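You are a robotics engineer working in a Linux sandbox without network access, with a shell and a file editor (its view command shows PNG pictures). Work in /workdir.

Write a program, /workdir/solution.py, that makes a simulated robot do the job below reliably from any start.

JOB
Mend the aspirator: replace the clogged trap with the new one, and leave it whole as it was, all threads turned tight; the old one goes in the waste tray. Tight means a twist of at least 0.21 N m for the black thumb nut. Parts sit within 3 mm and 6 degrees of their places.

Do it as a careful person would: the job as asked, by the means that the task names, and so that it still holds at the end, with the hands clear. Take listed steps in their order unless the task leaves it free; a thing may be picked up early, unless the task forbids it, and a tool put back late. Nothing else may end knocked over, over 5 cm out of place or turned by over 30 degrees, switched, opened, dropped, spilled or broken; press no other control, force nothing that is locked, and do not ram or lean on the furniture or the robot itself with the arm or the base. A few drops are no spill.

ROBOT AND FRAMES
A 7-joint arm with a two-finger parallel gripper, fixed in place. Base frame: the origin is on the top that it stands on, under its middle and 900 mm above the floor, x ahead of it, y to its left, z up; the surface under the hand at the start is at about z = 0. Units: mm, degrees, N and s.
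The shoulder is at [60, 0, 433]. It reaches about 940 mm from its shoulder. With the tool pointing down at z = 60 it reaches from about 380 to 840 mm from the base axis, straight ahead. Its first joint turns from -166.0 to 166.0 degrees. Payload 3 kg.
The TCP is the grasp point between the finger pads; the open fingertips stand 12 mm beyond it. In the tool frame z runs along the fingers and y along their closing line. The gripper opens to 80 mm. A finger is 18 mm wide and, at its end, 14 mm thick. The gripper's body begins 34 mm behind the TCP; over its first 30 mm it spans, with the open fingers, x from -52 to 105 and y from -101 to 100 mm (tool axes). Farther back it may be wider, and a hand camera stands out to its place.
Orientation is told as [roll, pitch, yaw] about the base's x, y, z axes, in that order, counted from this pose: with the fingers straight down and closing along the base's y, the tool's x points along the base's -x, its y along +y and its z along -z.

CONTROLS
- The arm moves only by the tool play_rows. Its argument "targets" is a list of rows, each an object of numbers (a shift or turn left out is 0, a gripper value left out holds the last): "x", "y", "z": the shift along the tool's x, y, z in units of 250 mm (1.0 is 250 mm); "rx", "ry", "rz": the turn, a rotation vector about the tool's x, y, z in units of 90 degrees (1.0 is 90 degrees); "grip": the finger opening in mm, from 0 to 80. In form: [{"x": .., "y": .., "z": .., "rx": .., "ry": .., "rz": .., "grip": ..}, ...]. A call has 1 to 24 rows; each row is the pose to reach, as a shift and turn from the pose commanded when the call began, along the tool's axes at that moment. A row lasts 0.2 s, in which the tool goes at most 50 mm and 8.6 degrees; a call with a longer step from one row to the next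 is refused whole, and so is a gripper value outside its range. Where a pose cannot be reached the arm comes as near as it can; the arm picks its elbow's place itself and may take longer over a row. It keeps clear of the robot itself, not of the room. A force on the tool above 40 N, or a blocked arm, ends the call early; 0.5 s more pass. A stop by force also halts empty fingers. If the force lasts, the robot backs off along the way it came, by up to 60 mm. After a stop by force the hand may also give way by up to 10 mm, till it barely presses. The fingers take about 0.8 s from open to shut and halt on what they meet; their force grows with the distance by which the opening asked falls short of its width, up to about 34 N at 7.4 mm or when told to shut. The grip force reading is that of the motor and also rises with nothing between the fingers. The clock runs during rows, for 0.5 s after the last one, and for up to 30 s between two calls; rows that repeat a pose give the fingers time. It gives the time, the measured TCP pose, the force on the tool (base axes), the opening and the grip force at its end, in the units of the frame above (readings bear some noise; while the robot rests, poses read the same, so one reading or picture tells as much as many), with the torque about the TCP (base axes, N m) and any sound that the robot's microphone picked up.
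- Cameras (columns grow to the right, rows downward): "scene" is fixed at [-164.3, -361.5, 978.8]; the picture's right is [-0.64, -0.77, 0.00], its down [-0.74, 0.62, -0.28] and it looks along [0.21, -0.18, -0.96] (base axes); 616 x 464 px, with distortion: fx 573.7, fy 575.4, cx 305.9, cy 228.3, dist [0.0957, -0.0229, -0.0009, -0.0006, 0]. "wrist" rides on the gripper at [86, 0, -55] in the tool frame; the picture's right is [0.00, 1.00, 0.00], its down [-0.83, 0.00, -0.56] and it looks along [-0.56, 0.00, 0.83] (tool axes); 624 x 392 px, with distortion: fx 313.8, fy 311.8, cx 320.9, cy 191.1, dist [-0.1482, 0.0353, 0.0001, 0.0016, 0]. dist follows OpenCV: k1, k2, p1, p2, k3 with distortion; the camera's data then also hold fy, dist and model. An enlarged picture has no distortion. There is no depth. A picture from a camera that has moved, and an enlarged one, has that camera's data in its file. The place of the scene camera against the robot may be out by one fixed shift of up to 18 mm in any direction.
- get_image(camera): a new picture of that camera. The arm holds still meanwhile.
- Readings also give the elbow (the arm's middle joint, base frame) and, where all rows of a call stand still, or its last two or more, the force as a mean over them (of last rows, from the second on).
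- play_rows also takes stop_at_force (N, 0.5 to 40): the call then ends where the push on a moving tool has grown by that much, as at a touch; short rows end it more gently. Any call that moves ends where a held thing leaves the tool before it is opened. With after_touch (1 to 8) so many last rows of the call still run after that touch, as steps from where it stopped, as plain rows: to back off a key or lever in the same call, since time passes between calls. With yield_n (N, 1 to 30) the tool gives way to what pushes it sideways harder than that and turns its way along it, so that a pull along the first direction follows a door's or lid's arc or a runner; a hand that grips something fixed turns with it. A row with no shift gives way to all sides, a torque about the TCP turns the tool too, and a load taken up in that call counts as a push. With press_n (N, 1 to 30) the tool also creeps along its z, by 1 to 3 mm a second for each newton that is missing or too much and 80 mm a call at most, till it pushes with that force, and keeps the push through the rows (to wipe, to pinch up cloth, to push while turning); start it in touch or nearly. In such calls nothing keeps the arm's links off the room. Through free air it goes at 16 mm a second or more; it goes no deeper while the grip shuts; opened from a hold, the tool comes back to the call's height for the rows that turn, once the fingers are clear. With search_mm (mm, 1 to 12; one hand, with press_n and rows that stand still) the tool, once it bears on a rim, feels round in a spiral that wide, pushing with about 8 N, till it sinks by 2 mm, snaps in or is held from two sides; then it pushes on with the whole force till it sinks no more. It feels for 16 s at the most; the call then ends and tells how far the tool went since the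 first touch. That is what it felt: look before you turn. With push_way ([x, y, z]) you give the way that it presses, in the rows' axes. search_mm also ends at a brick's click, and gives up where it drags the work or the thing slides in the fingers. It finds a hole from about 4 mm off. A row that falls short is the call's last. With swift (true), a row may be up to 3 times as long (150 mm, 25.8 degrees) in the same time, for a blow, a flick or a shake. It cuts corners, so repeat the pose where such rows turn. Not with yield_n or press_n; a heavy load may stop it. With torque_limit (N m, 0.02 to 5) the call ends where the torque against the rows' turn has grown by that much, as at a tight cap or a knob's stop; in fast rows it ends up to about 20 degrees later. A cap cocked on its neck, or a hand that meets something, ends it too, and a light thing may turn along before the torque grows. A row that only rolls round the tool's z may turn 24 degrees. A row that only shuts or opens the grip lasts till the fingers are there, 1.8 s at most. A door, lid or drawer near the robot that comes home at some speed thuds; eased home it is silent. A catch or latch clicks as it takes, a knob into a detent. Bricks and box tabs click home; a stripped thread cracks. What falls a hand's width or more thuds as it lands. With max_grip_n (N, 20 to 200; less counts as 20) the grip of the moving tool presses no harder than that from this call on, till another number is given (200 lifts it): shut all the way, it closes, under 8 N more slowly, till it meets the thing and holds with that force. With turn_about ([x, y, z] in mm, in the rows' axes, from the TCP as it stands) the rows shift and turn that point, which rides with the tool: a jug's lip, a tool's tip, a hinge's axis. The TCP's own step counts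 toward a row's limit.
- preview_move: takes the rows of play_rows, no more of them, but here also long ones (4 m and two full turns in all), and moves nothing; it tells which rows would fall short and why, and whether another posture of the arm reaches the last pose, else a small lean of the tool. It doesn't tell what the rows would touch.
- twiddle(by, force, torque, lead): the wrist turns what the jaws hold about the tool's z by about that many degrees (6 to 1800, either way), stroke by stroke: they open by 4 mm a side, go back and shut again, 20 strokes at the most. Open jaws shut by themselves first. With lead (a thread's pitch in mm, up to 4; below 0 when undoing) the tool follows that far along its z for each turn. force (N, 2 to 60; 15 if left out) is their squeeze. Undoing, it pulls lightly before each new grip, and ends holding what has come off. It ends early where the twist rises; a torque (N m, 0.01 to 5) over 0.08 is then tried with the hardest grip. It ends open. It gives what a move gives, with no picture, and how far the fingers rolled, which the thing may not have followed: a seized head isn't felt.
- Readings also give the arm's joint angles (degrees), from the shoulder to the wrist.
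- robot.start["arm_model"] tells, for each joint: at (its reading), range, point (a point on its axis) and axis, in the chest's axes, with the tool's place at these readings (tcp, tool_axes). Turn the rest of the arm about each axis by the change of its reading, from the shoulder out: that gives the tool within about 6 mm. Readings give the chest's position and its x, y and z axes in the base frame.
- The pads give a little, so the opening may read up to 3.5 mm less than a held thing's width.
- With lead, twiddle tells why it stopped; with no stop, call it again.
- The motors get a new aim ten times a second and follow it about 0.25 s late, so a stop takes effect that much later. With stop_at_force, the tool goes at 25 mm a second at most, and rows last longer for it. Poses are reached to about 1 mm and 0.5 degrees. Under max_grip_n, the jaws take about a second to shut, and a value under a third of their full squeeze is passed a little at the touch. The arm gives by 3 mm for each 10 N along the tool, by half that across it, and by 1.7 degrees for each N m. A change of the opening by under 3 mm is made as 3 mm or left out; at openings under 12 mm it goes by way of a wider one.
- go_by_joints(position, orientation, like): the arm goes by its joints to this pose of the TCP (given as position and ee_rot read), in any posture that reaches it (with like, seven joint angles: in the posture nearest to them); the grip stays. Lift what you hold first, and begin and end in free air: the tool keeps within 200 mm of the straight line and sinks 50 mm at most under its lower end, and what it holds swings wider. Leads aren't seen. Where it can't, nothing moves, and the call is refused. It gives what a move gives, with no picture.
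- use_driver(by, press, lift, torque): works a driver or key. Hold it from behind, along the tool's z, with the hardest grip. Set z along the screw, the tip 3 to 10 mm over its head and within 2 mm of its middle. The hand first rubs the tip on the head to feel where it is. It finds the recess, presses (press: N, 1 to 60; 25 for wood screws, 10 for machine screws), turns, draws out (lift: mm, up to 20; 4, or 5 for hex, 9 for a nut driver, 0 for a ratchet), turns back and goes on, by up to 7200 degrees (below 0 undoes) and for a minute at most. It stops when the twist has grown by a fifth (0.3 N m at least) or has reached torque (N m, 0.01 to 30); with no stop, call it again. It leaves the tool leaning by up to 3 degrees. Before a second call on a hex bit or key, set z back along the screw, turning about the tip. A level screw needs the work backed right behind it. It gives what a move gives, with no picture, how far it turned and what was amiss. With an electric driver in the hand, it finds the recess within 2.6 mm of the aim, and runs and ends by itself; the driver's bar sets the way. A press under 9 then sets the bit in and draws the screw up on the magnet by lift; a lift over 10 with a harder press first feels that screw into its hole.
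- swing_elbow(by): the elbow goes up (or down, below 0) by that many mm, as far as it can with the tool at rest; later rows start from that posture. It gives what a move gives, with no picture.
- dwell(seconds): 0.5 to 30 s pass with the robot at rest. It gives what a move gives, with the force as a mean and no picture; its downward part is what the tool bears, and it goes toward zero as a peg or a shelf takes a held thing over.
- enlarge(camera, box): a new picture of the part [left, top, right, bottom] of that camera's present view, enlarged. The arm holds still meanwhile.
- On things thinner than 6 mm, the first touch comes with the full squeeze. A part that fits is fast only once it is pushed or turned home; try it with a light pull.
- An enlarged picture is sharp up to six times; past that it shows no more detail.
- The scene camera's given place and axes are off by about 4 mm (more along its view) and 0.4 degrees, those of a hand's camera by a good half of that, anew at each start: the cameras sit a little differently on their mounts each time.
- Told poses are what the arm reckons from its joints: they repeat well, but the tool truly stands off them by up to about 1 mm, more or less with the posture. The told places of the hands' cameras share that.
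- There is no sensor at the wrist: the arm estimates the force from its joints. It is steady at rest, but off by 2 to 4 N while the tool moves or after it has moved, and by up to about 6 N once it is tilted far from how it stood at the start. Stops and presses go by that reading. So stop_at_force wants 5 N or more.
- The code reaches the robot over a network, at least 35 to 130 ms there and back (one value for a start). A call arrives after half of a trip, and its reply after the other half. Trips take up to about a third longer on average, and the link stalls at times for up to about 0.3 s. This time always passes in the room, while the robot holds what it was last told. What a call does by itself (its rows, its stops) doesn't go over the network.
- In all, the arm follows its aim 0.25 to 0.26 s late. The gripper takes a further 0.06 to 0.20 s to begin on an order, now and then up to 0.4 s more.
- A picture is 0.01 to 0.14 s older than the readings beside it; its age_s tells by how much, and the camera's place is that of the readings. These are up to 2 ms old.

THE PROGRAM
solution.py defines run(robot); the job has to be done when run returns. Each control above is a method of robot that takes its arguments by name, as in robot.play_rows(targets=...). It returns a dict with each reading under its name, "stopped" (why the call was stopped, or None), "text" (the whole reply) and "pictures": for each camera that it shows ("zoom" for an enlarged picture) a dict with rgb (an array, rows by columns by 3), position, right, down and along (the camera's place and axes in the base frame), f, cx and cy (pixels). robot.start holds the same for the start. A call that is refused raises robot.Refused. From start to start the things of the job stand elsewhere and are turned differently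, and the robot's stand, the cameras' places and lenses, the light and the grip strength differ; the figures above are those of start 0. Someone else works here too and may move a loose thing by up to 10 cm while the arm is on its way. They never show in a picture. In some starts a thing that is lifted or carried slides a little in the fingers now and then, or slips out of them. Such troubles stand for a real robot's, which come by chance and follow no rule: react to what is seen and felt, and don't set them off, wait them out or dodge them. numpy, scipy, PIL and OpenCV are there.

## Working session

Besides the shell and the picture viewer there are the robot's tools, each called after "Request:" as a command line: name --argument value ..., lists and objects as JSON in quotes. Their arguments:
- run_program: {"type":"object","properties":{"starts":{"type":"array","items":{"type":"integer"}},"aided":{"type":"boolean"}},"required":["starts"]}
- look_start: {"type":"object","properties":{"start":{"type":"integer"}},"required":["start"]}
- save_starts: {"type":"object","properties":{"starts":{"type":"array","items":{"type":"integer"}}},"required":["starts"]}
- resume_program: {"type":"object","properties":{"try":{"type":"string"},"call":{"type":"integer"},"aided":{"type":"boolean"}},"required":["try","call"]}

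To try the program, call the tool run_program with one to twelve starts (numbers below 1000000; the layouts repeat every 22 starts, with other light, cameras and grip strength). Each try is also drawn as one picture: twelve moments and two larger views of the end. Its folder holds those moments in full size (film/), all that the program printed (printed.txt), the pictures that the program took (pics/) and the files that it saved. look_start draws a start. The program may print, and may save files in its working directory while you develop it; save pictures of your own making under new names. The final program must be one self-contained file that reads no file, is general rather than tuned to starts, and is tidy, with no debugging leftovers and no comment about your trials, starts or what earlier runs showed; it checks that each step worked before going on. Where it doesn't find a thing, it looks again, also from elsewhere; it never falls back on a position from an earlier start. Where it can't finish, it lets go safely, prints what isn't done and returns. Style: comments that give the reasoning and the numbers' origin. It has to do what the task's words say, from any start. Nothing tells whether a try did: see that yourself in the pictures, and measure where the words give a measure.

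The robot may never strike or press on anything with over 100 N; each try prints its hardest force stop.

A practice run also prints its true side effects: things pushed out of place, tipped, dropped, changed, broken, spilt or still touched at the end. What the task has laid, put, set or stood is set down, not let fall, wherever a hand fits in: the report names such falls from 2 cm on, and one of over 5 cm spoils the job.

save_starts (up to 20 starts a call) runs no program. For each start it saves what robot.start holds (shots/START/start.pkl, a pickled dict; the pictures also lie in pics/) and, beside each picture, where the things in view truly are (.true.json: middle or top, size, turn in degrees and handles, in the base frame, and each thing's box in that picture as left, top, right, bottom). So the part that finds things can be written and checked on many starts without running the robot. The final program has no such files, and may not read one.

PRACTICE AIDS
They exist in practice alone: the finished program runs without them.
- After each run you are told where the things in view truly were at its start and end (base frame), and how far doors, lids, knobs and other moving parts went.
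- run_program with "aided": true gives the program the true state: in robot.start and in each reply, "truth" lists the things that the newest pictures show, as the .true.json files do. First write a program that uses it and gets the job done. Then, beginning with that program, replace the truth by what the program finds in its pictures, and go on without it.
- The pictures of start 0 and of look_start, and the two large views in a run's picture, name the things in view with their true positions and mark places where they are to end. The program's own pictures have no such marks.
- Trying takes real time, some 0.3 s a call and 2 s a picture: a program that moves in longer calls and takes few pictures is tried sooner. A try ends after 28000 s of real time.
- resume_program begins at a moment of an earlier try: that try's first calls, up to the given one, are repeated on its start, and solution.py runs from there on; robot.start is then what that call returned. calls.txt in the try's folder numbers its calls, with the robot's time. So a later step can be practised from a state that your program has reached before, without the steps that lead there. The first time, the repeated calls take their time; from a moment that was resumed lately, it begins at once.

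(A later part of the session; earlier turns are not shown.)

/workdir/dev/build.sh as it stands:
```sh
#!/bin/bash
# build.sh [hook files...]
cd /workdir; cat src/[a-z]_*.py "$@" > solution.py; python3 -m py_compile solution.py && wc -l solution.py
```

```bash
cd /workdir && sed -n 331,800p src/f_job.py
```

```text
        tool = self.grasp_for(part)
        over = part.shape.height - part.hold + 18  # the fingertips 6 mm over its top
        self.go(tool.raised(over))
        arm.settle(tool.raised(over))
        if not stacked:
            pose = self.see(part, 5)
            if pose is None or apart(pose.p, part.pose.p) > 2:
                raise Mishap(f"the {part.name} has moved")
        if arm.move(tool, step=4, stop_at_force=9):
            raise Mishap("the fingers met something")
        arm.settle(tool)
        self.close_on(part)
        if arm.rise(part.entry + 8 if stacked else 20, step=5, stop_at_force=20):
            raise Mishap(f"the {part.name} is stuck")

    def close_on(self, part):
        self.arm.grip(0, max_grip_n=200)
        if abs(self.arm.width - part.width) > 3:
            raise Mishap(f"the jaws read {self.arm.width:.0f} mm on the {part.name}")
        self.held, self.arm.least_width = part, part.width - 4.5
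        # The jaws turn it square to their faces and centre it between them.
        held = self.arm.tool.inverse() @ part.pose
        axis, middle = held.R[:, 2], held.to_world(part.hold * UP)
        part.in_hand = swung(held, turn_onto(axis, axis * [1, 0, 1]), middle).shifted(middle * [0, -1, 0])

    def let_go(self, part):
        """Open, and lift the fingers clear."""
        arm = self.arm
        part.pose, part.last_grasp = arm.tool @ part.in_hand, arm.aim
        self.held, arm.least_width = None, None
        arm.grip(part.opening)
        arm.rise(75, step=15)

    def measure_hold(self, part):
        """See how the part sits in the fingers. One picture tells its distance, and so its place
        across the fingers, only to about 0.7 mm, which the grasp itself tells better. So it is
        taken to have slid along the fingers at most, unless the picture clearly shows more."""
        tool, expected, long = self.arm.tool, self.arm.tool @ part.in_hand, part is self.bar
        view = self.arm.zoom(part.shape, expected, 9)
        pose, quality = fit(view, part.shape, expected, tool, [0, 0, 6, 0, 0, 0], [0, 1, 3, 0, 2 * long, long], 0.6)
        for spans, step in (([6, 0, 6, 0, 8, 0], 1.0), ([14, 0, 22, 0, 45, 0], 1.6)):
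            free, better = fit(view, part.shape, expected, tool, spans, [3, 1, 3, 0.5, 3, long], step)
            if better > quality + 0.1:
                pose, quality = free, better
            if quality > GOOD_FIT:
                part.in_hand = tool.inverse() @ pose
                return True
        return False

    # ---- setting down

    def standing(self, part, target):
        """The tool's pose at which the held part just touches down on a target. Where the tool
        cannot hold it upright, it comes down on an edge and rocks flat when it is let go."""
        tool = target @ part.in_hand.inverse()
        tilt = yaw_and_tilt(tool)[1]
        excess = max(np.linalg.norm(tilt) - 12, 0)  # beyond this the camera would hang too low
        tool = leaned(swung(tool, -unit(tilt + 1e-9) * excess, tool.p), target.p)
        edges = (tool @ part.in_hand).to_world(part.shape.outline(1e3 * UP)[0])
        return tool.raised(target.p[2] - min(edges[:, 2].min(), (tool @ part.in_hand).p[2]))

    def set_down(self, part, target):
        """Stand the held part at a pose, by touch."""
        self.go(self.standing(part, target).raised(28))
        seen = self.measure_hold(part)
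        tool = self.standing(part, target)
        if seen and self.arm.move(tool.raised(5), step=3, stop_at_force=8):
            raise Mishap("something is in the way")
        lowest = min(tool.p[2], target.p[2] + part.hold) - 12
        if not self.arm.move(Pose(at_height(tool.p, lowest), tool.R), step=2.5, stop_at_force=7):
            raise Mishap("nothing was felt under it")
        self.let_go(part)
        part.pose = Pose(at_height(part.pose.p, target.p[2]), rot_z(part.pose.yaw))

    def parking_place(self, part):
        """A free place on the board: with room for part and hand, near the aspirator, and away
        from the board's front edge, beyond which the table ends."""
        grasp = part.in_hand.inverse()
        if angle_between(-grasp.R[:, 2], UP) > 12:  # so far askew, it is left to rock flat
            grasp = Pose(part.hold * UP, attitude(yaw_and_tilt(grasp)[0]))
        points = np.vstack([rounded_box(part.shape.half, part.shape.corner, 0)[0][::2], [[0, 0, 0]]])
        hand = grasp.to_world(hand_points(part.opening))
        spots = self.board.to_world(lattice([*BOARD_HALF, 0], 10) + BOARD_TOP * UP)
        spots = spots[strain(spots) < 60]
        blocks, choices = self.blocks(), []
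        # By the time that the part is fetched, the clogged trap will stand out of the tray.
        later = blocks + [Block(Pose(self.tray_spot()), TRAP.half, TRAP.radius, self.tray_spot()[2] + TRAP.height)]
        for yaw in self.board.yaw + np.arange(0, 360, 30):
            plan = spots[:, None] + points @ rot_z(yaw).T
            local = self.board.to_local(plan)
            on_board = part.shape.corner / 3 - outside_box(local, BOARD_HALF).max(axis=1)
            room = np.minimum(clearance(plan, self.board, blocks) - 5, on_board)
            free = np.flatnonzero(room > 2)
            hands = spots[free, None] + hand @ rot_z(yaw).T
            room = np.minimum(room[free], clearance(hands, self.board, blocks))
            swing = angle_between((rot_z(yaw) @ grasp.R)[:, 0], self.arm.aim.R[:, 0])
            merit = (8 * np.clip(np.minimum(room, clearance(hands, self.board, later)), -5, 15)
                     - 0.3 * np.linalg.norm(spots[free] - self.board.p, axis=1) - 3 * strain(spots[free])
                     + np.minimum(local[free, :, 1].min(axis=1) + 100, 0) - 0.1 * swing
                     - sum(200 * (np.linalg.norm(spots[free] - p, axis=1) < 70) for p in self.shunned))
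            choices += [(m, spots[i], yaw) for m, i, r in zip(merit, free, room) if r > 2]
        for _, spot, yaw in sorted(choices, key=lambda c: -c[0]):
            if reachable(Pose(spot, rot_z(yaw)) @ grasp):
                return Pose(spot, rot_z(yaw))
        raise Trouble(f"there is no room for the {part.name}")

    def park(self, part):
        self.measure_hold(part)
        for _ in range(3):
            target = self.parking_place(part)
            tool = self.standing(part, target)
            self.go(Pose(at_height(tool.p, self.travel_height()), tool.R))
            before = [thing.pose for thing in self.lying_about()]
            self.glance()
            if before == [thing.pose for thing in self.lying_about()]:
                break
        self.shunned.append(target.p)
        self.set_down(part, target)
        self.shunned.clear()

    def tray_spot(self):
        """The place in the tray, with 8 mm of room round the trap, that is easiest to reach."""
        tray = self.tray.pose
        spots = tray.to_world(lattice([*(TRAY.half - 3 - TRAP.radius - 8), 0], 4) + TRAY_FLOOR * UP)
        return min(spots, key=lambda p: apart(p, tray.p) + 5 * strain(p))

    def over_tray(self, tool_for):
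        """Go to the pose that tool_for gives for the place in the tray, and follow the tray if it
        has moved."""
        for _ in range(3):
            self.go(tool_for(self.tray_spot()))
            pose = self.see(self.tray, 12)
            if pose is None:
                self.search_for(self.tray)
            else:
                moved, self.tray.pose = apart(pose.p, self.tray.pose.p), pose
                if moved < 5:
                    return
        raise Mishap("the tray is not seen from close by")

    def trap_in_tray(self):
        """Standing or lying, the trap hides a sixth of the red tray or more."""
        self.over_tray(lambda spot: Pose(at_height(spot, 200), attitude(azimuth(spot))))
        inside = self.tray.pose.to_world(lattice([*(TRAY.half - 8), 0], 3) + TRAY.height * UP)
        return np.mean(likeness("red", self.arm.look().colours(inside)) < 0.5) > 0.06

    def dispose(self):
        trap = self.old_trap
        if self.held is not trap:
            if not self.in_stack(trap) and self.trap_in_tray():
                return
            self.take(trap)
        self.measure_hold(trap)

        def facing_out(spot):
            return Pose(spot, rot_z(azimuth(spot) - yaw_and_tilt(trap.in_hand.inverse())[0]))

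        self.over_tray(lambda spot: self.standing(trap, facing_out(spot)).raised(60))
        self.set_down(trap, facing_out(self.tray_spot()))
        if not self.trap_in_tray():
            raise Mishap("it is not seen in the tray")

    # ---- fitting

    def lower_onto(self, part, seat, yaw):
        """Bring the held part down into its seat, the tool at about this yaw. The part's own turn
        is free, except for the bar's."""
        arm = self.arm

        def tool():
            grasp = part.in_hand.inverse()
            spin = yaw - yaw_and_tilt(Pose(seat.p, seat.R) @ grasp)[0]
            return seat @ Pose(np.zeros(3), rot_z(180 * round(spin / 180) if part is self.bar else spin)) @ grasp

        self.measure_hold(part)
        if angle_between(-part.in_hand.R[:, 2], UP) > 5:  # a leaning hand would hit the studs
            self.park(part)
            self.take(part)
        self.go(tool().raised(part.entry + 14))
        if not self.measure_hold(part):
            raise Mishap(f"the {part.name} is not seen in the fingers")
        tool = tool()
        if part is self.bar:
            self.wiggle_down(tool)
            arm.move(tool.raised(-6), step=2.5, stop_at_force=12)
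        elif not self.enter(part, tool, -6, 12):
            arm.send([{}] * 3, arm.aim, press_n=10, search_mm=6)
            arm.aim = arm.tool
        gap = arm.tool.p[2] - tool.p[2]
        if gap > 2:
            raise Mishap(f"the {part.name} stops {gap:.0f} mm over its seat")

    def enter(self, part, tool, height, force):
        """Lower the part to a height over its seat, or into it. Where it meets a rim or a stud's tip
        it is lifted and tried again to one side, on a spiral with the half millimetre of play that
        a nut has. Feeling round under pressure comes last: it may drag the aspirator along."""
        for k in range(10):
            trial = tool.shifted(0.5 * np.sqrt(k) * rot_z(137.5 * k)[:, 0])
            self.arm.settle(trial.raised(part.entry + 3))
            self.arm.move(trial.raised(height), step=2.5, stop_at_force=force)
            if self.arm.tool.p[2] - tool.p[2] < max(height, 0) + 2:
                return True
        return False

    def wiggle_down(self, tool):
        """The bar's holes are close on the studs' shanks, which begin under the threads, 10 mm over
        its seat. Pushed there, the bar would catch at one end and tip; so it sinks slowly past
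        that height while it circles and turns to and fro by about a millimetre."""
        arm = self.arm
        if not self.enter(self.bar, tool, 12, 6):
            raise Mishap("the clamp bar does not go over the studs")
        sway = [min(1.0, k / 4, (36 - k) / 4) for k in range(1, 37)]
        arm.play([Pose(tool.raised(11.5 - k / 8).p + 1.2 * size * rot_z(55 * k)[:, 0],
                       rot_z(1.1 * size * np.sin(0.6 * k)) @ tool.R) for k, size in enumerate(sway)])

    def fit_in(self, part):
        seat = self.seat(part)
        self.lower_onto(part, seat, self.along_bar())
        self.let_go(part)
        pose = self.see_in_stack(part, -4, 6)
        if pose is None or not self.is_home(part, pose):
            raise Mishap(f"the {part.name} is not home")
        part.pose = seat

    # ---- threads

    def over_nut(self, nut, roll):
        """Put the open fingers round a nut on its stud."""
        tool = Pose(nut.pose.p + nut.hold * UP, attitude(azimuth(nut.pose.p) + roll))
        self.go(tool.raised(20), nut.width + 12)
        self.arm.settle(tool.raised(20))
        if self.arm.move(tool, step=5, stop_at_force=9):
            raise Mishap("the fingers met something")
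        self.arm.settle(tool)

    def follow_nut(self, nut):
        """See where the nut between the open fingers stands, and go there. Fingers that ride 3 mm
        too low would catch the bar."""
        height = nut.pose.p[2] - NUT_SEAT
        pose = self.see_in_stack(nut, height - 3, height + 3)
        if pose is None or pose.tilt > 5:
            raise Mishap("the nut is not seen level on its stud")
        nut.pose = pose
        tool = Pose(pose.p + nut.hold * UP, self.arm.aim.R)
        self.arm.move(tool)
        if not self.arm.is_near(tool, 1.8, 2):
            self.arm.settle(tool)

    def stroke(self, nut, angle, squeeze=200):
        self.arm.roll(angle, 0, max_grip_n=squeeze)
        if abs(self.arm.width - nut.width) > 3:
            raise Mishap(f"the jaws read {self.arm.width:.0f} mm on the nut")
        nut.pose = nut.pose.raised(angle / 360 * PITCH)

    def unscrew(self, nut):
        arm = self.arm
        self.over_nut(nut, STROKE_START)
        for _ in range(16):  # nine strokes bring it off
            self.follow_nut(nut)
            self.stroke(nut, STROKE)
            if nut.pose.p[2] > THREAD_START - 0.5:
                # A light pull: on its thread the nut holds the tool back by most of the way.
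                self.close_on(nut)
                start, aim = arm.tool.p[2], arm.aim
                arm.rise(4.5, step=1.5)
                if arm.tool.p[2] - start > 2.8 and not arm.rise(nut.entry + 8, step=2.5, stop_at_force=10):
                    return
                arm.move(aim)
                self.held, arm.least_width = None, None
            arm.roll(-STROKE, nut.width + 12)
        raise Mishap("the nut does not come off")

    def screw_on(self, nut):
        """Set the nut on its stud and run it down to a third of a turn short of the bar."""
        arm = self.arm
        start = Pose(at_height(self.seat(nut).p, THREAD_START), self.board.R)
        self.lower_onto(nut, start, azimuth(start.p) + STROKE_START + STROKE)
        arm.rise(0.7)
        nut.pose = start
        self.held, arm.least_width = None, None
        for _ in range(16):
            angle = min(STROKE, (nut.pose.p[2] - NUT_SEAT) / PITCH * 360 - 120)
            if angle < 30:
                arm.rise(40, step=15)
                return
            self.stroke(nut, -angle, 20)  # so softly held, it turns the fingers aside at 0.45 N m
            arm.roll(angle, nut.width + 12)
            self.follow_nut(nut)
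        raise Mishap("the nut does not go down")

    def tighten(self, nut):
        """Turn in small steps, with the jaws as a slipping clutch. The nut's eight flats are 11 mm
        long: to push jaws that squeeze with 28 N apart, it has to resist with 0.31 N m, and with
        friction that makes about 0.5. So it is tight once the jaws ride up from its flats and the
        wrist confirms the twist. That reading has an offset, which is first taken with open jaws."""
        arm, step = self.arm, 6.0

        def twist():
            arm.roll(-step)
            return arm.reply["wrist_torque"][2]

        for squeeze in (28, 28, 28, 200):
            self.over_nut(nut, STROKE_START + STROKE)
            self.follow_nut(nut)
            offset = np.mean([twist() for _ in range(7)][1:])
            arm.grip(0, max_grip_n=squeeze)
            twists, widths, tight = [], [arm.width], False
            while not tight and len(twists) < STROKE / step - 8:
                twists.append(twist() - offset)
                widths.append(arm.width)
                flats = min(widths[-4:])
                riding_up = flats < nut.width - 0.3 and arm.width > flats + 0.6 and arm.width > widths[-2]
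                tight = riding_up and max(twists[-4:]) > TIGHT or np.mean(twists[-3:]) > 0.65
            arm.grip(nut.width + 12)
            if tight:
                self.follow_nut(nut)
                arm.rise(40, step=15)
                if nut.pose.p[2] > NUT_SEAT + 2:
                    raise Trouble("a thumb nut is tight before the stack is closed")
                return
        raise Mishap("the nut does not get tight")

    def tighten_both(self):
        """The one nut eases the other, so the first is tried again."""
        for nut in (self.nuts[1], self.nuts[0], self.nuts[1]):
            self.tighten(nut)


def run(robot):
    job = Job(robot)
    try:
        job.do()
    except (Trouble, robot.Refused) as problem:
        print(f"Stopped: {problem}. Not done: " + "; ".join(text for text, _ in job.steps) + ".")
    job.withdraw()
```

```bash
cd /workdir && cp -r src dev/src_024 && dev/build.sh && cat dev/hook.py dev/x4.py dev/sumup.py dev/show.py dev/ed.py && python3 dev/sumup.py 024 -q | head -120
```

```text
1440 solution.py

# ---- practice hook (not part of the final program)
import pickle as _pk, time as _tm, traceback as _tb
_LOG=[]; _TR=open('trace.txt','w'); _J=[None]; _N=[0]
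def _t(*a): print(*a,file=_TR,flush=True)
def _r(v,n=1): return np.round(np.asarray(v,float),n).tolist()
_fit=fit
_names={id(v):k for k,v in dict(NUT=NUT,BAR=BAR,DOME=DOME,BAFFLE=BAFFLE,TRAP=TRAP,TRAY=TRAY,CLAMP=CLAMP).items()}
def _stack(): return '/'.join(f.name for f in _tb.extract_stack() if f.name not in('run','do','step','fit','_stack','_note','<module>','_run','send','play','main','<listcomp>') and f.filename==_run.__code__.co_filename)
def fit(view,shape,pose,frame,spans,play,step=0.8):
    p,q=_fit(view,shape,pose,frame,spans,play,step); j=_J[0]
    if not hasattr(view,'idx'):
        view.idx=len(_LOG); e={k:v for k,v in view.picture.items() if k!='rgb'}
        e.update(jpg=cv2.imencode('.jpg',view.picture['rgb'][...,::-1],[1,93])[1].tobytes(),tool=(j.arm.tool.p,j.arm.tool.R),width=j.arm.width,mount=j.arm.mount,fits=[],tag=_stack(),board=(j.board.p,j.board.R)); _LOG.append(e)
    _LOG[view.idx]['fits'].append((_names.get(id(shape)),p.p,p.R,q,pose.p,pose.R))
    h=j.arm.tool.inverse()@p
    _t('  fit',view.idx,_stack(),_names.get(id(shape)),'q %.2f'%q,'board',_r(j.board.to_local(p.p),2),'d',_r(frame.R.T@(p.p-pose.p),2),'tilt %.1f'%p.tilt,'hand',_r(h.p,2))
    return p,q
_note0=Arm.note
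def _note(self,r):
    _note0(self,r); j=_J[0]; _N[0]+=1
    b=j.board if j is not None and j.board is not None else Pose([0,0,0])
    _t(r['time_s'],_stack(),_r(b.to_local(self.tool.p)),_r(r['ee_rot']),'F',r['wrist_force'],'T',r['wrist_torque'][2],'w',r['width'],'q',[int(v) for v in r['joint angles']][2:4],int(r['joint angles'][0]),[v for k,v in r.items() if 'reach' in k and v!='row 1'] or '',(r['stopped'] or '')[:110],[l for l in r['text'].split('\n') if 'sound' in l or 'hear' in l] or '')
Arm.note=_note
_init=Job.__init__
def _i(self,robot): _init(self,robot); _J[0]=self
Job.__init__=_i
_run=run
def run(robot):
    t0=_tm.time()
    try: _run(robot)
    finally:
        _pk.dump(_LOG,open('log.pkl','wb')); j=_J[0]
        _t('mount',_r(j.arm.mount,2),'board',_r(j.board.p,2),j.board.yaw)
        print('sim',j.arm.reply['time_s'],'real',int(_tm.time()-t0),'cpu',int(_tm.process_time()))

# ---- practice only: let the held part go somewhere along a carry, to try the recovery
_rng=np.random.default_rng(int(_tm.time()*1e6)%2**31); _plan={}; _gone={}; _PD=0.22
class _Rob:
    def __init__(s,r): s.r=r
    def __getattr__(s,k): return getattr(s.r,k)
    def play_rows(s,targets,**k):
        j=_J[0]; part=j.held; arm=j.arm
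        if part is None or arm.least_width is None or 'x' not in targets[0]: return s.r.play_rows(targets=targets,**k)
        key=len(j.steps)
        if key not in _plan: _plan[key]=_rng.uniform(40,280) if _rng.random()<_PD else None; _gone[key]=0
        if _plan[key] is None: return s.r.play_rows(targets=targets,**k)
        P=np.array([[0,0,0]]+[[t['x'],t['y'],t['z']] for t in targets])*250; D=_gone[key]+np.cumsum(np.linalg.norm(np.diff(P,axis=0),axis=1)); _gone[key]=D[-1]
        if D[-1]<_plan[key]: return s.r.play_rows(targets=targets,**k)
        i=int(np.argmax(D>=_plan[key])); _plan[key]=None; rows=[dict(t) for t in targets[:i+2]]; rows[i]['grip']=min(arm.width+6,80)
        s.r.play_rows(targets=rows); r=s.r.play_rows(targets=[{'grip':0.0}]); r['stopped']='the held thing left the tool'
        T=s.r.get_image(camera='scene').get('truth',[])+s.r.get_image(camera='wrist').get('truth',[])
        T={str((_r(j.board.to_local(t['centre']),0),t['tilt'])) for t in T if part.name in t['name']}
        print('DROP',part.name,_r(j.board.to_local(r['position']),0),'->',*T); _t('DROP',part.name,T)
        return r
_run2=run
def run(robot): _run2(_Rob(robot))
# sumup.py RUN : anomalies and tightening of every start of a run
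import re,sys,glob,numpy as np
for d in sorted(glob.glob(f'runs/{sys.argv[1]}_start*'),key=lambda s:int(s.split('start')[1])):
    L=open(d+'/trace.txt').read().split('\n'); out=[]; tight=[]; tw=[]; off=[]; closed=False; best={}
    for i,l in enumerate(L):
        m=re.match(r'  fit (\d+) (\S+) (\S+) q (\S+) board (\[.*?\]) d (\[.*?\]) tilt (\S+)',l)
        if m:
            k=(int(m[1]),m[2],m[3]); q=float(m[4])
            if 'glance' in m[2] or 'scan' in m[2]: k+=(i,)
            if k not in best or q>best[k][0]+0.1: best[k]=(q,eval(m[5]),eval(m[6]),float(m[7]))
            continue
        if 'limit' in l or 'left' in l or 'blocked' in l or 'short' in l or 'felt' in l or 'thud' in l or 'crack' in l: out.append('   '+l[:230])
        f=re.search(r' F (\[.*?\])',l)
        if f and np.hypot(*eval(f[1])[:2])>9.5: out.append('   '+l[:130])
        if 'enter/settle/move' in l and 'enter/move' in L[i-1] or 'follow_nut/settle ' in l or ' screw_on/lower_onto [' in l: out.append('   '+L[i-1][:100])
        m=re.search(r' T (\S+) w (\S+)',l)
        if m and 'tighten/' in l:
            if 'twist' in l: (tw if closed else off).append(float(m[1]))
            elif l.split()[1].endswith('tighten/grip'):
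                if closed:
                    t=np.array(tw)-np.mean(off[1:]); tight.append('%d:%.2f/%.2f'%(len(t),t[-3:].mean(),t.max())); tw=[];off=[]
                closed=not closed
    for k,(q,b,dd,t) in best.items():
        if 'calibrate' in k[1] or 'find_' in k[1] or 'scan' in k[1]: continue
        if 'locate/see_in_stack' in k[1]: dd=[dd[0],dd[1],round(dd[2]+4.5,1)]
        if 'glance' in k[1]: continue
        if k[2]=='DOME' and -5.2<dd[2]<0 and q>0.6: continue
        if k[2]=='DOME' and abs(dd[2]+3.2)<1 and q>0.6: continue
        if q<0.58 or np.linalg.norm(dd)>(3.5 if 'see' in k[1] or 'glance' in k[1] else 2.2): out.append(f'   fit {k[:3]} q{q} at {np.round(b).tolist()} d {dd} tilt {t}')
    print(d[5:],'tight',' '.join(tight))
    if '-q' not in sys.argv: print('\n'.join(out[:12])) if out else None
# show.py RUN cols scale idx... (idx may be RUN:idx)
exec(open('dev/vis.py').read())
T=[];C={}
for a in sys.argv[4:]:
    r,i=a.split(':') if ':' in a else (sys.argv[1],a)
    if r not in C: C[r]=load(r)
    e=C[r][int(i)]; best={}
    for f in e['fits']:
        if f[0] not in best or f[3]>best[f[0]][3]: best[f[0]]=f
    T.append(draw(mk(e),[(globals()[f[0]],Pose(f[1],f[2])) for f in best.values() if f[0]],f"{a} {e['tag'][-40:]} "+' '.join('%.2f'%f[3] for f in best.values())))
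sheet(T,int(sys.argv[2]),s=float(sys.argv[3]))
def sub(f,*pairs):
    s=open(f).read()
    for a,b in zip(pairs[::2],pairs[1::2]):
        assert s.count(a)==1,(f,a,s.count(a))
        s=s.replace(a,b)
    open(f,'w').write(s)
def cut(f,a,b,new):
    s=open(f).read(); assert s.count(a)==1,(a,s.count(a)); i=s.index(a); j=s.index(b,i+1) if b else len(s)
    open(f,'w').write(s[:i]+new+s[j:])
024_start2 tight 
024_start5 tight 35:0.33/0.50 25:0.39/0.48 5:0.21/0.46
024_start7 tight 
024_start8 tight 
024_start14 tight 
024_start15 tight 
024_start17 tight 36:0.07/0.21 36:0.37/0.44 7:0.19/0.39 36:0.20/0.41 22:0.29/0.47 15:0.27/0.58
024_start18 tight 
024_start19 tight 
024_start20 tight 
024_start33 tight 35:0.29/0.44 29:0.50/0.58 5:0.32/0.42
024_start38 tight 
```

```bash
cd /workdir && for s in 2 38 8 20 15 18 7 14 19; do echo "== $s"; cut -c1-170 runs/024_start$s/printed.txt | uniq -c | head -12; done; ls runs/024_start2; cat dev/vis.py
```

```text
== 2
      1 DROP thumb nut [-129.0, -31.0, 140.0] -> ([54.0, -1.0, 149.0], 0) ([-129.0, -30.0, 16.0], 0)
      1 Trying again to take off the thumb nut: it slipped out of the fingers
      1 DROP thumb nut [-93.0, -24.0, 194.0] -> ([-41.0, -31.0, 62.0], 180) ([150.0, -80.0, 16.0], 0)
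      1 Trying again to take off the thumb nut: it slipped out of the fingers
      7 Trying again to take off the thumb nut: something is in the way
      1 Stopped: it went wrong eight times. Not done: take off the thumb nut; take off the clamp bar; take off the dome; take off the baffle; put the clogged trap in the tray; fi
      1 sim 378.5 real 863 cpu 36
== 38
      1 DROP thumb nut [130.0, -20.0, 193.0] -> ([54.0, 0.0, 149.0], 0) ([70.0, -33.0, 62.0], 180)
      1 Trying again to take off the thumb nut: it slipped out of the fingers
      7 Trying again to take off the thumb nut: something is in the way
      1 Stopped: it went wrong eight times. Not done: take off the thumb nut; take off the thumb nut; take off the clamp bar; take off the dome; take off the baffle; put the clog
      1 sim 212.6 real 506 cpu 31
== 8
      1 DROP thumb nut [130.0, -80.0, 86.0] -> ([129.0, -81.0, 16.0], 0) ([-131.0, -1.0, 16.0], 0)
      1 Trying again to take off the thumb nut: it slipped out of the fingers
      1 DROP new trap [-227.0, 89.0, 241.0] -> ([-229.0, 88.0, 40.0], 0)
      1 Trying again to fit the new trap: it slipped out of the fingers
      1 DROP dome [139.0, -80.0, 162.0] -> ([133.0, -85.0, 22.0], 0)
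      1 Trying again to fit the dome: it slipped out of the fingers
      1 DROP thumb nut [-54.0, -0.0, 194.0] -> ([128.0, 0.0, 16.0], 0) ([-147.0, -19.0, 16.0], 180)
      1 Trying again to screw on the thumb nut: it slipped out of the fingers
      1 Stopped: the thumb nut is not to be seen. Not done: screw on the thumb nut; screw on the thumb nut; tighten the thumb nuts; see that the clogged trap is still in the tray
      1 sim 841.1 real 1472 cpu 50
== 20
      1 DROP thumb nut [-130.0, -50.0, 156.0] -> ([128.0, -80.0, 16.0], 0) ([-164.0, -70.0, 16.0], 180)
      1 Trying again to screw on the thumb nut: it slipped out of the fingers
      1 Trying again to screw on the thumb nut: the thumb nut has moved
      6 Trying again to screw on the thumb nut: the thumb nut is not seen in the fingers
      1 Stopped: it went wrong eight times. Not done: screw on the thumb nut; screw on the thumb nut; tighten the thumb nuts; see that the clogged trap is still in the tray.
      1 sim 767.6 real 1430 cpu 49
== 15
      1 DROP thumb nut [-20.0, -24.0, 194.0] -> ([37.0, -5.0, 149.0], 0) ([131.0, -11.0, 16.0], 0)
      1 Trying again to take off the thumb nut: it slipped out of the fingers
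      7 Trying again to take off the thumb nut: something is in the way
      1 Stopped: it went wrong eight times. Not done: take off the thumb nut; take off the clamp bar; take off the dome; take off the baffle; put the clogged trap in the tray; fi
      1 sim 315.4 real 800 cpu 33
== 18
      1 DROP thumb nut [57.0, -6.0, 193.0] -> ([54.0, 0.0, 149.0], 0) ([-15.0, -3.0, 149.0], 0)
      1 Trying again to take off the thumb nut: it slipped out of the fingers
      1 Stopped: the thumb nut is not to be seen. Not done: take off the thumb nut; take off the thumb nut; take off the clamp bar; take off the dome; take off the baffle; put th
      1 sim 202.4 real 477 cpu 34
== 7
      1 DROP thumb nut [-130.0, -20.0, 140.0] -> ([-131.0, -20.0, 16.0], 0) ([54.0, 0.0, 149.0], 0)
      1 Trying again to take off the thumb nut: it slipped out of the fingers
      1 DROP thumb nut [-129.0, -20.0, 194.0] -> ([-127.0, -22.0, 16.0], 0) ([130.0, -40.0, 16.0], 0)
      1 Trying again to take off the thumb nut: it slipped out of the fingers
      1 DROP baffle [-77.0, -6.0, 206.0] -> ([-140.0, -36.0, 32.0], 31)
      1 Trying again to take off the baffle: it slipped out of the fingers
      1 Stopped: the baffle is not to be seen. Not done: take off the baffle; put the clogged trap in the tray; fit the new trap; fit the baffle; fit the dome; fit the clamp bar;
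      1 sim 522.6 real 1007 cpu 46
== 14
      1 DROP dome [-1.0, 0.0, 200.0] -> ([-2.0, 1.0, 117.0], 0)
      1 Trying again to take off the dome: it slipped out of the fingers
      1 DROP clogged trap [188.0, 43.0, 241.0] -> ([139.0, 35.0, 40.0], 0)
      1 Trying again to put the clogged trap in the tray: it slipped out of the fingers
      1 Trying again to fit the baffle: the baffle has moved
      1 DROP baffle [114.0, -28.0, 208.0] -> ([154.0, 27.0, 35.0], 49)
      1 Trying again to fit the baffle: it slipped out of the fingers
      1 Stopped: the baffle is not to be seen. Not done: fit the baffle; fit the dome; fit the clamp bar; screw on the thumb nut; screw on the thumb nut; tighten the thumb nuts; 
      1 sim 680.8 real 1257 cpu 50
== 19
      1 DROP thumb nut [130.0, -79.0, 51.0] -> ([-129.0, 0.0, 16.0], 0) ([131.0, -77.0, 16.0], 0)
      1 Trying again to take off the thumb nut: it slipped out of the fingers
      1 DROP baffle [105.0, -52.0, 206.0] -> ([266.0, -1382.0, -853.0], 62) ([275.0, -1374.0, -861.0], 56)
      1 Trying again to take off the baffle: it slipped out of the fingers
      1 Stopped: the baffle is not to be seen. Not done: take off the baffle; put the clogged trap in the tray; fit the new trap; fit the baffle; fit the dome; fit the clamp bar;
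      1 sim 480.7 real 963 cpu 44
calls.txt
film
film.png
log.pkl
pics
printed.txt
solution.py
trace.txt
import pickle,sys,time,glob
for f in sorted(glob.glob('src/[a-z]_*.py')): exec(open(f).read())
def mk(e,mount=None):
    if 'jpg' in e: e=dict(e,rgb=cv2.imdecode(np.frombuffer(e['jpg'],np.uint8),1)[...,::-1])
    return View(e,e.get('mount',np.zeros(6)) if mount is None else mount,(Pose(*e['tool']),e['width'] or 80))
def draw(view,items,tag=''):
    im=np.zeros((392,624,3),np.uint8); a=view.rgb[:392,:624,::-1].astype(np.uint8); im[:a.shape[0],:a.shape[1]]=a
    for shape,pose in items:
        for u in view.project(pose.to_world(visible_outline(view,shape,pose)[0])): cv2.circle(im,tuple(int(v) for v in (u*8).round()),9,(0,0,255),-1,cv2.LINE_AA,3)
    cv2.putText(im,tag,(4,14),0,0.5,(0,255,255),1); return im
def sheet(T,cols=3,name='dev/t.png',s=1):
    T=list(T)
    while len(T)%cols: T.append(np.zeros_like(T[0]))
    m=np.vstack([np.hstack(T[r:r+cols]) for r in range(0,len(T),cols)])
    cv2.imwrite(name,m if s==1 else cv2.resize(m,None,fx=s,fy=s,interpolation=cv2.INTER_AREA))
def load(r): return pickle.load(open(glob.glob(f'runs/{r}/log.pkl')[0],'rb'))
np.set_printoptions(suppress=True,precision=2,linewidth=160)
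```

```bash
cd /workdir && for d in runs/01[4-7]_start*; do if grep -q "left the tool\|slipped" $d/printed.txt 2>/dev/null; then echo "== $d"; grep -h "left the tool\|slipped" $d/printed.txt | cut -c1-90; grep -B1 -h "left the tool" $d/trace.txt | cut -c1-120; fi; done 2>/dev/null | head -90
```

```text
== runs/014_start26
Trying again to take off the thumb nut: it slipped out of the fingers
== runs/015_start34
Trying again to take off the thumb nut: it slipped out of the fingers
Trying again to take off the thumb nut: it slipped out of the fingers
== runs/015_start35
Trying again to fit the baffle: it slipped out of the fingers
Trying again to screw on the thumb nut: it slipped out of the fingers
== runs/015_start36
Trying again to fit the clamp bar: it slipped out of the fingers
Trying again to screw on the thumb nut: it slipped out of the fingers
== runs/015_start37
Trying again to take off the clamp bar: it slipped out of the fingers
Trying again to fit the dome: it slipped out of the fingers
== runs/015_start38
Trying again to take off the thumb nut: it slipped out of the fingers
Trying again to take off the thumb nut: it slipped out of the fingers
Trying again to take off the thumb nut: it slipped out of the fingers
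Trying again to take off the clamp bar: it slipped out of the fingers
== runs/015_start39
Trying again to take off the thumb nut: it slipped out of the fingers
Trying again to take off the thumb nut: it slipped out of the fingers
Trying again to take off the clamp bar: it slipped out of the fingers
Trying again to put the clogged trap in the tray: it slipped out of the fingers
Trying again to fit the baffle: it slipped out of the fingers
Trying again to fit the dome: it slipped out of the fingers
Trying again to fit the dome: it slipped out of the fingers
== runs/015_start40
Trying again to take off the clamp bar: it slipped out of the fingers
Trying again to take off the baffle: it slipped out of the fingers
Trying again to fit the baffle: it slipped out of the fingers
Trying again to screw on the thumb nut: it slipped out of the fingers
== runs/015_start41
Trying again to take off the baffle: it slipped out of the fingers
== runs/015_start42
Trying again to take off the clamp bar: it slipped out of the fingers
Trying again to take off the clamp bar: it slipped out of the fingers
Trying again to take off the baffle: it slipped out of the fingers
312.6 take/close_on/grip [-0.3, 0.2, 144.5] [0.2, -0.1, 56.2] F [-0.2, 0.2, 2.8] T -0.06 w 23.2 q [-11, 134]  
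314.5 take/rise/_mv/move [-0.4, -0.4, 174.8] [0.2, -0.1, 56.1] F [0.1, -2.7, 0.3] T -0.23 w 0.0 q [-13, 135] stopped in 
== runs/015_start43
Trying again to take off the thumb nut: it slipped out of the fingers
Trying again to take off the clamp bar: it slipped out of the fingers
Trying again to take off the clamp bar: it slipped out of the fingers
Trying again to take off the baffle: it slipped out of the fingers
Trying again to screw on the thumb nut: it slipped out of the fingers
Trying again to screw on the thumb nut: it slipped out of the fingers
  fit 108 screw_on/lower_onto/measure_hold NUT q 0.80 board [131.08, -79.1, 15.77] d [0.07, 0.12, 11.87] tilt 0.1 hand [
812.4 screw_on/lower_onto/go/travel/rise/_mv/move [131.1, -78.1, 193.8] [-0.1, 0.1, -149.2] F [-0.2, -1.3, 0.2] T 0.16 w
== runs/015_start44
Trying again to fit the dome: it slipped out of the fingers
Trying again to fit the clamp bar: it slipped out of the fingers
== runs/015_start45
Trying again to put the clogged trap in the tray: it slipped out of the fingers
Trying again to fit the baffle: it slipped out of the fingers
Trying again to fit the dome: it slipped out of the fingers
Trying again to fit the dome: it slipped out of the fingers
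Trying again to screw on the thumb nut: it slipped out of the fingers
  fit 73 fit_in/lower_onto/measure_hold DOME q 0.75 board [-180.57, 30.44, 29.09] d [0.38, 0.28, -1.26] tilt 0.5 hand [0
542.6 fit_in/lower_onto/go/travel/rise/_mv/move [-179.6, 30.6, 199.5] [0.4, -0.1, -54.6] F [0.2, 1.0, -1.2] T -0.05 w 0.
== runs/016_start54
Trying again to put the clogged trap in the tray: it slipped out of the fingers
Trying again to fit the dome: it slipped out of the fingers
  fit 54 dispose/measure_hold TRAP q 0.84 board [-0.61, 0.56, 106.82] d [-0.25, 0.47, 0.58] tilt 0.1 hand [-0.06, 0.47, 
429.0 dispose/over_tray/go/travel/rise/move [-0.7, -0.4, 240.9] [-0.2, 0.0, -85.7] F [-1.7, 1.6, 0.9] T -0.06 w 0.0 q [-
--
  fit 82 fit_in/lower_onto/measure_hold DOME q 0.95 board [-150.1, -10.52, 29.12] d [0.17, 0.07, -0.61] tilt 0.5 hand [0
673.8 fit_in/lower_onto/go/travel/rise/move [-149.9, -10.3, 148.4] [-0.1, 0.0, 63.6] F [-1.6, 0.4, -0.9] T 0.1 w 5.8 q [
== runs/017_start51
Trying again to take off the thumb nut: it slipped out of the fingers
  fit 26 park/glance TRAP q 0.90 board [-165.47, 128.39, 8.0] d [-1.05, 0.6, 0.0] tilt 0.0 hand [53.29, 143.01, 186.44]
153.9 park/set_down/go/travel/move [-129.3, -19.9, 133.4] [0.1, 0.2, -134.2] F [-1.0, -0.2, 0.6] T 0.12 w 0.0 q [37, 103
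== runs/017_start55
Trying again to screw on the thumb nut: it slipped out of the fingers
646.6 take/close_on/grip [-140.4, -19.8, 22.7] [0.0, -0.1, 102.1] F [-1.6, -0.4, -1.6] T 0.12 w 29.2 q [11, 101]  
648.3 take/rise/move [-140.5, -20.1, 43.1] [0.0, -0.1, 102.0] F [0.3, -1.0, -1.9] T 0.04 w 0.0 q [12, 103] stopped in ro
== runs/017_start56
Trying again to fit the dome: it slipped out of the fingers
  fit 70 fit_in/lower_onto/measure_hold DOME q 0.79 board [-250.66, 19.08, 28.42] d [-0.37, 0.43, -0.4] tilt 0.7 hand [-
558.9 fit_in/lower_onto/go/travel/rise/move [-250.5, 20.1, 175.6] [-0.1, 0.2, -27.9] F [0.0, 0.6, 1.8] T 0.09 w 3.7 q [1
```

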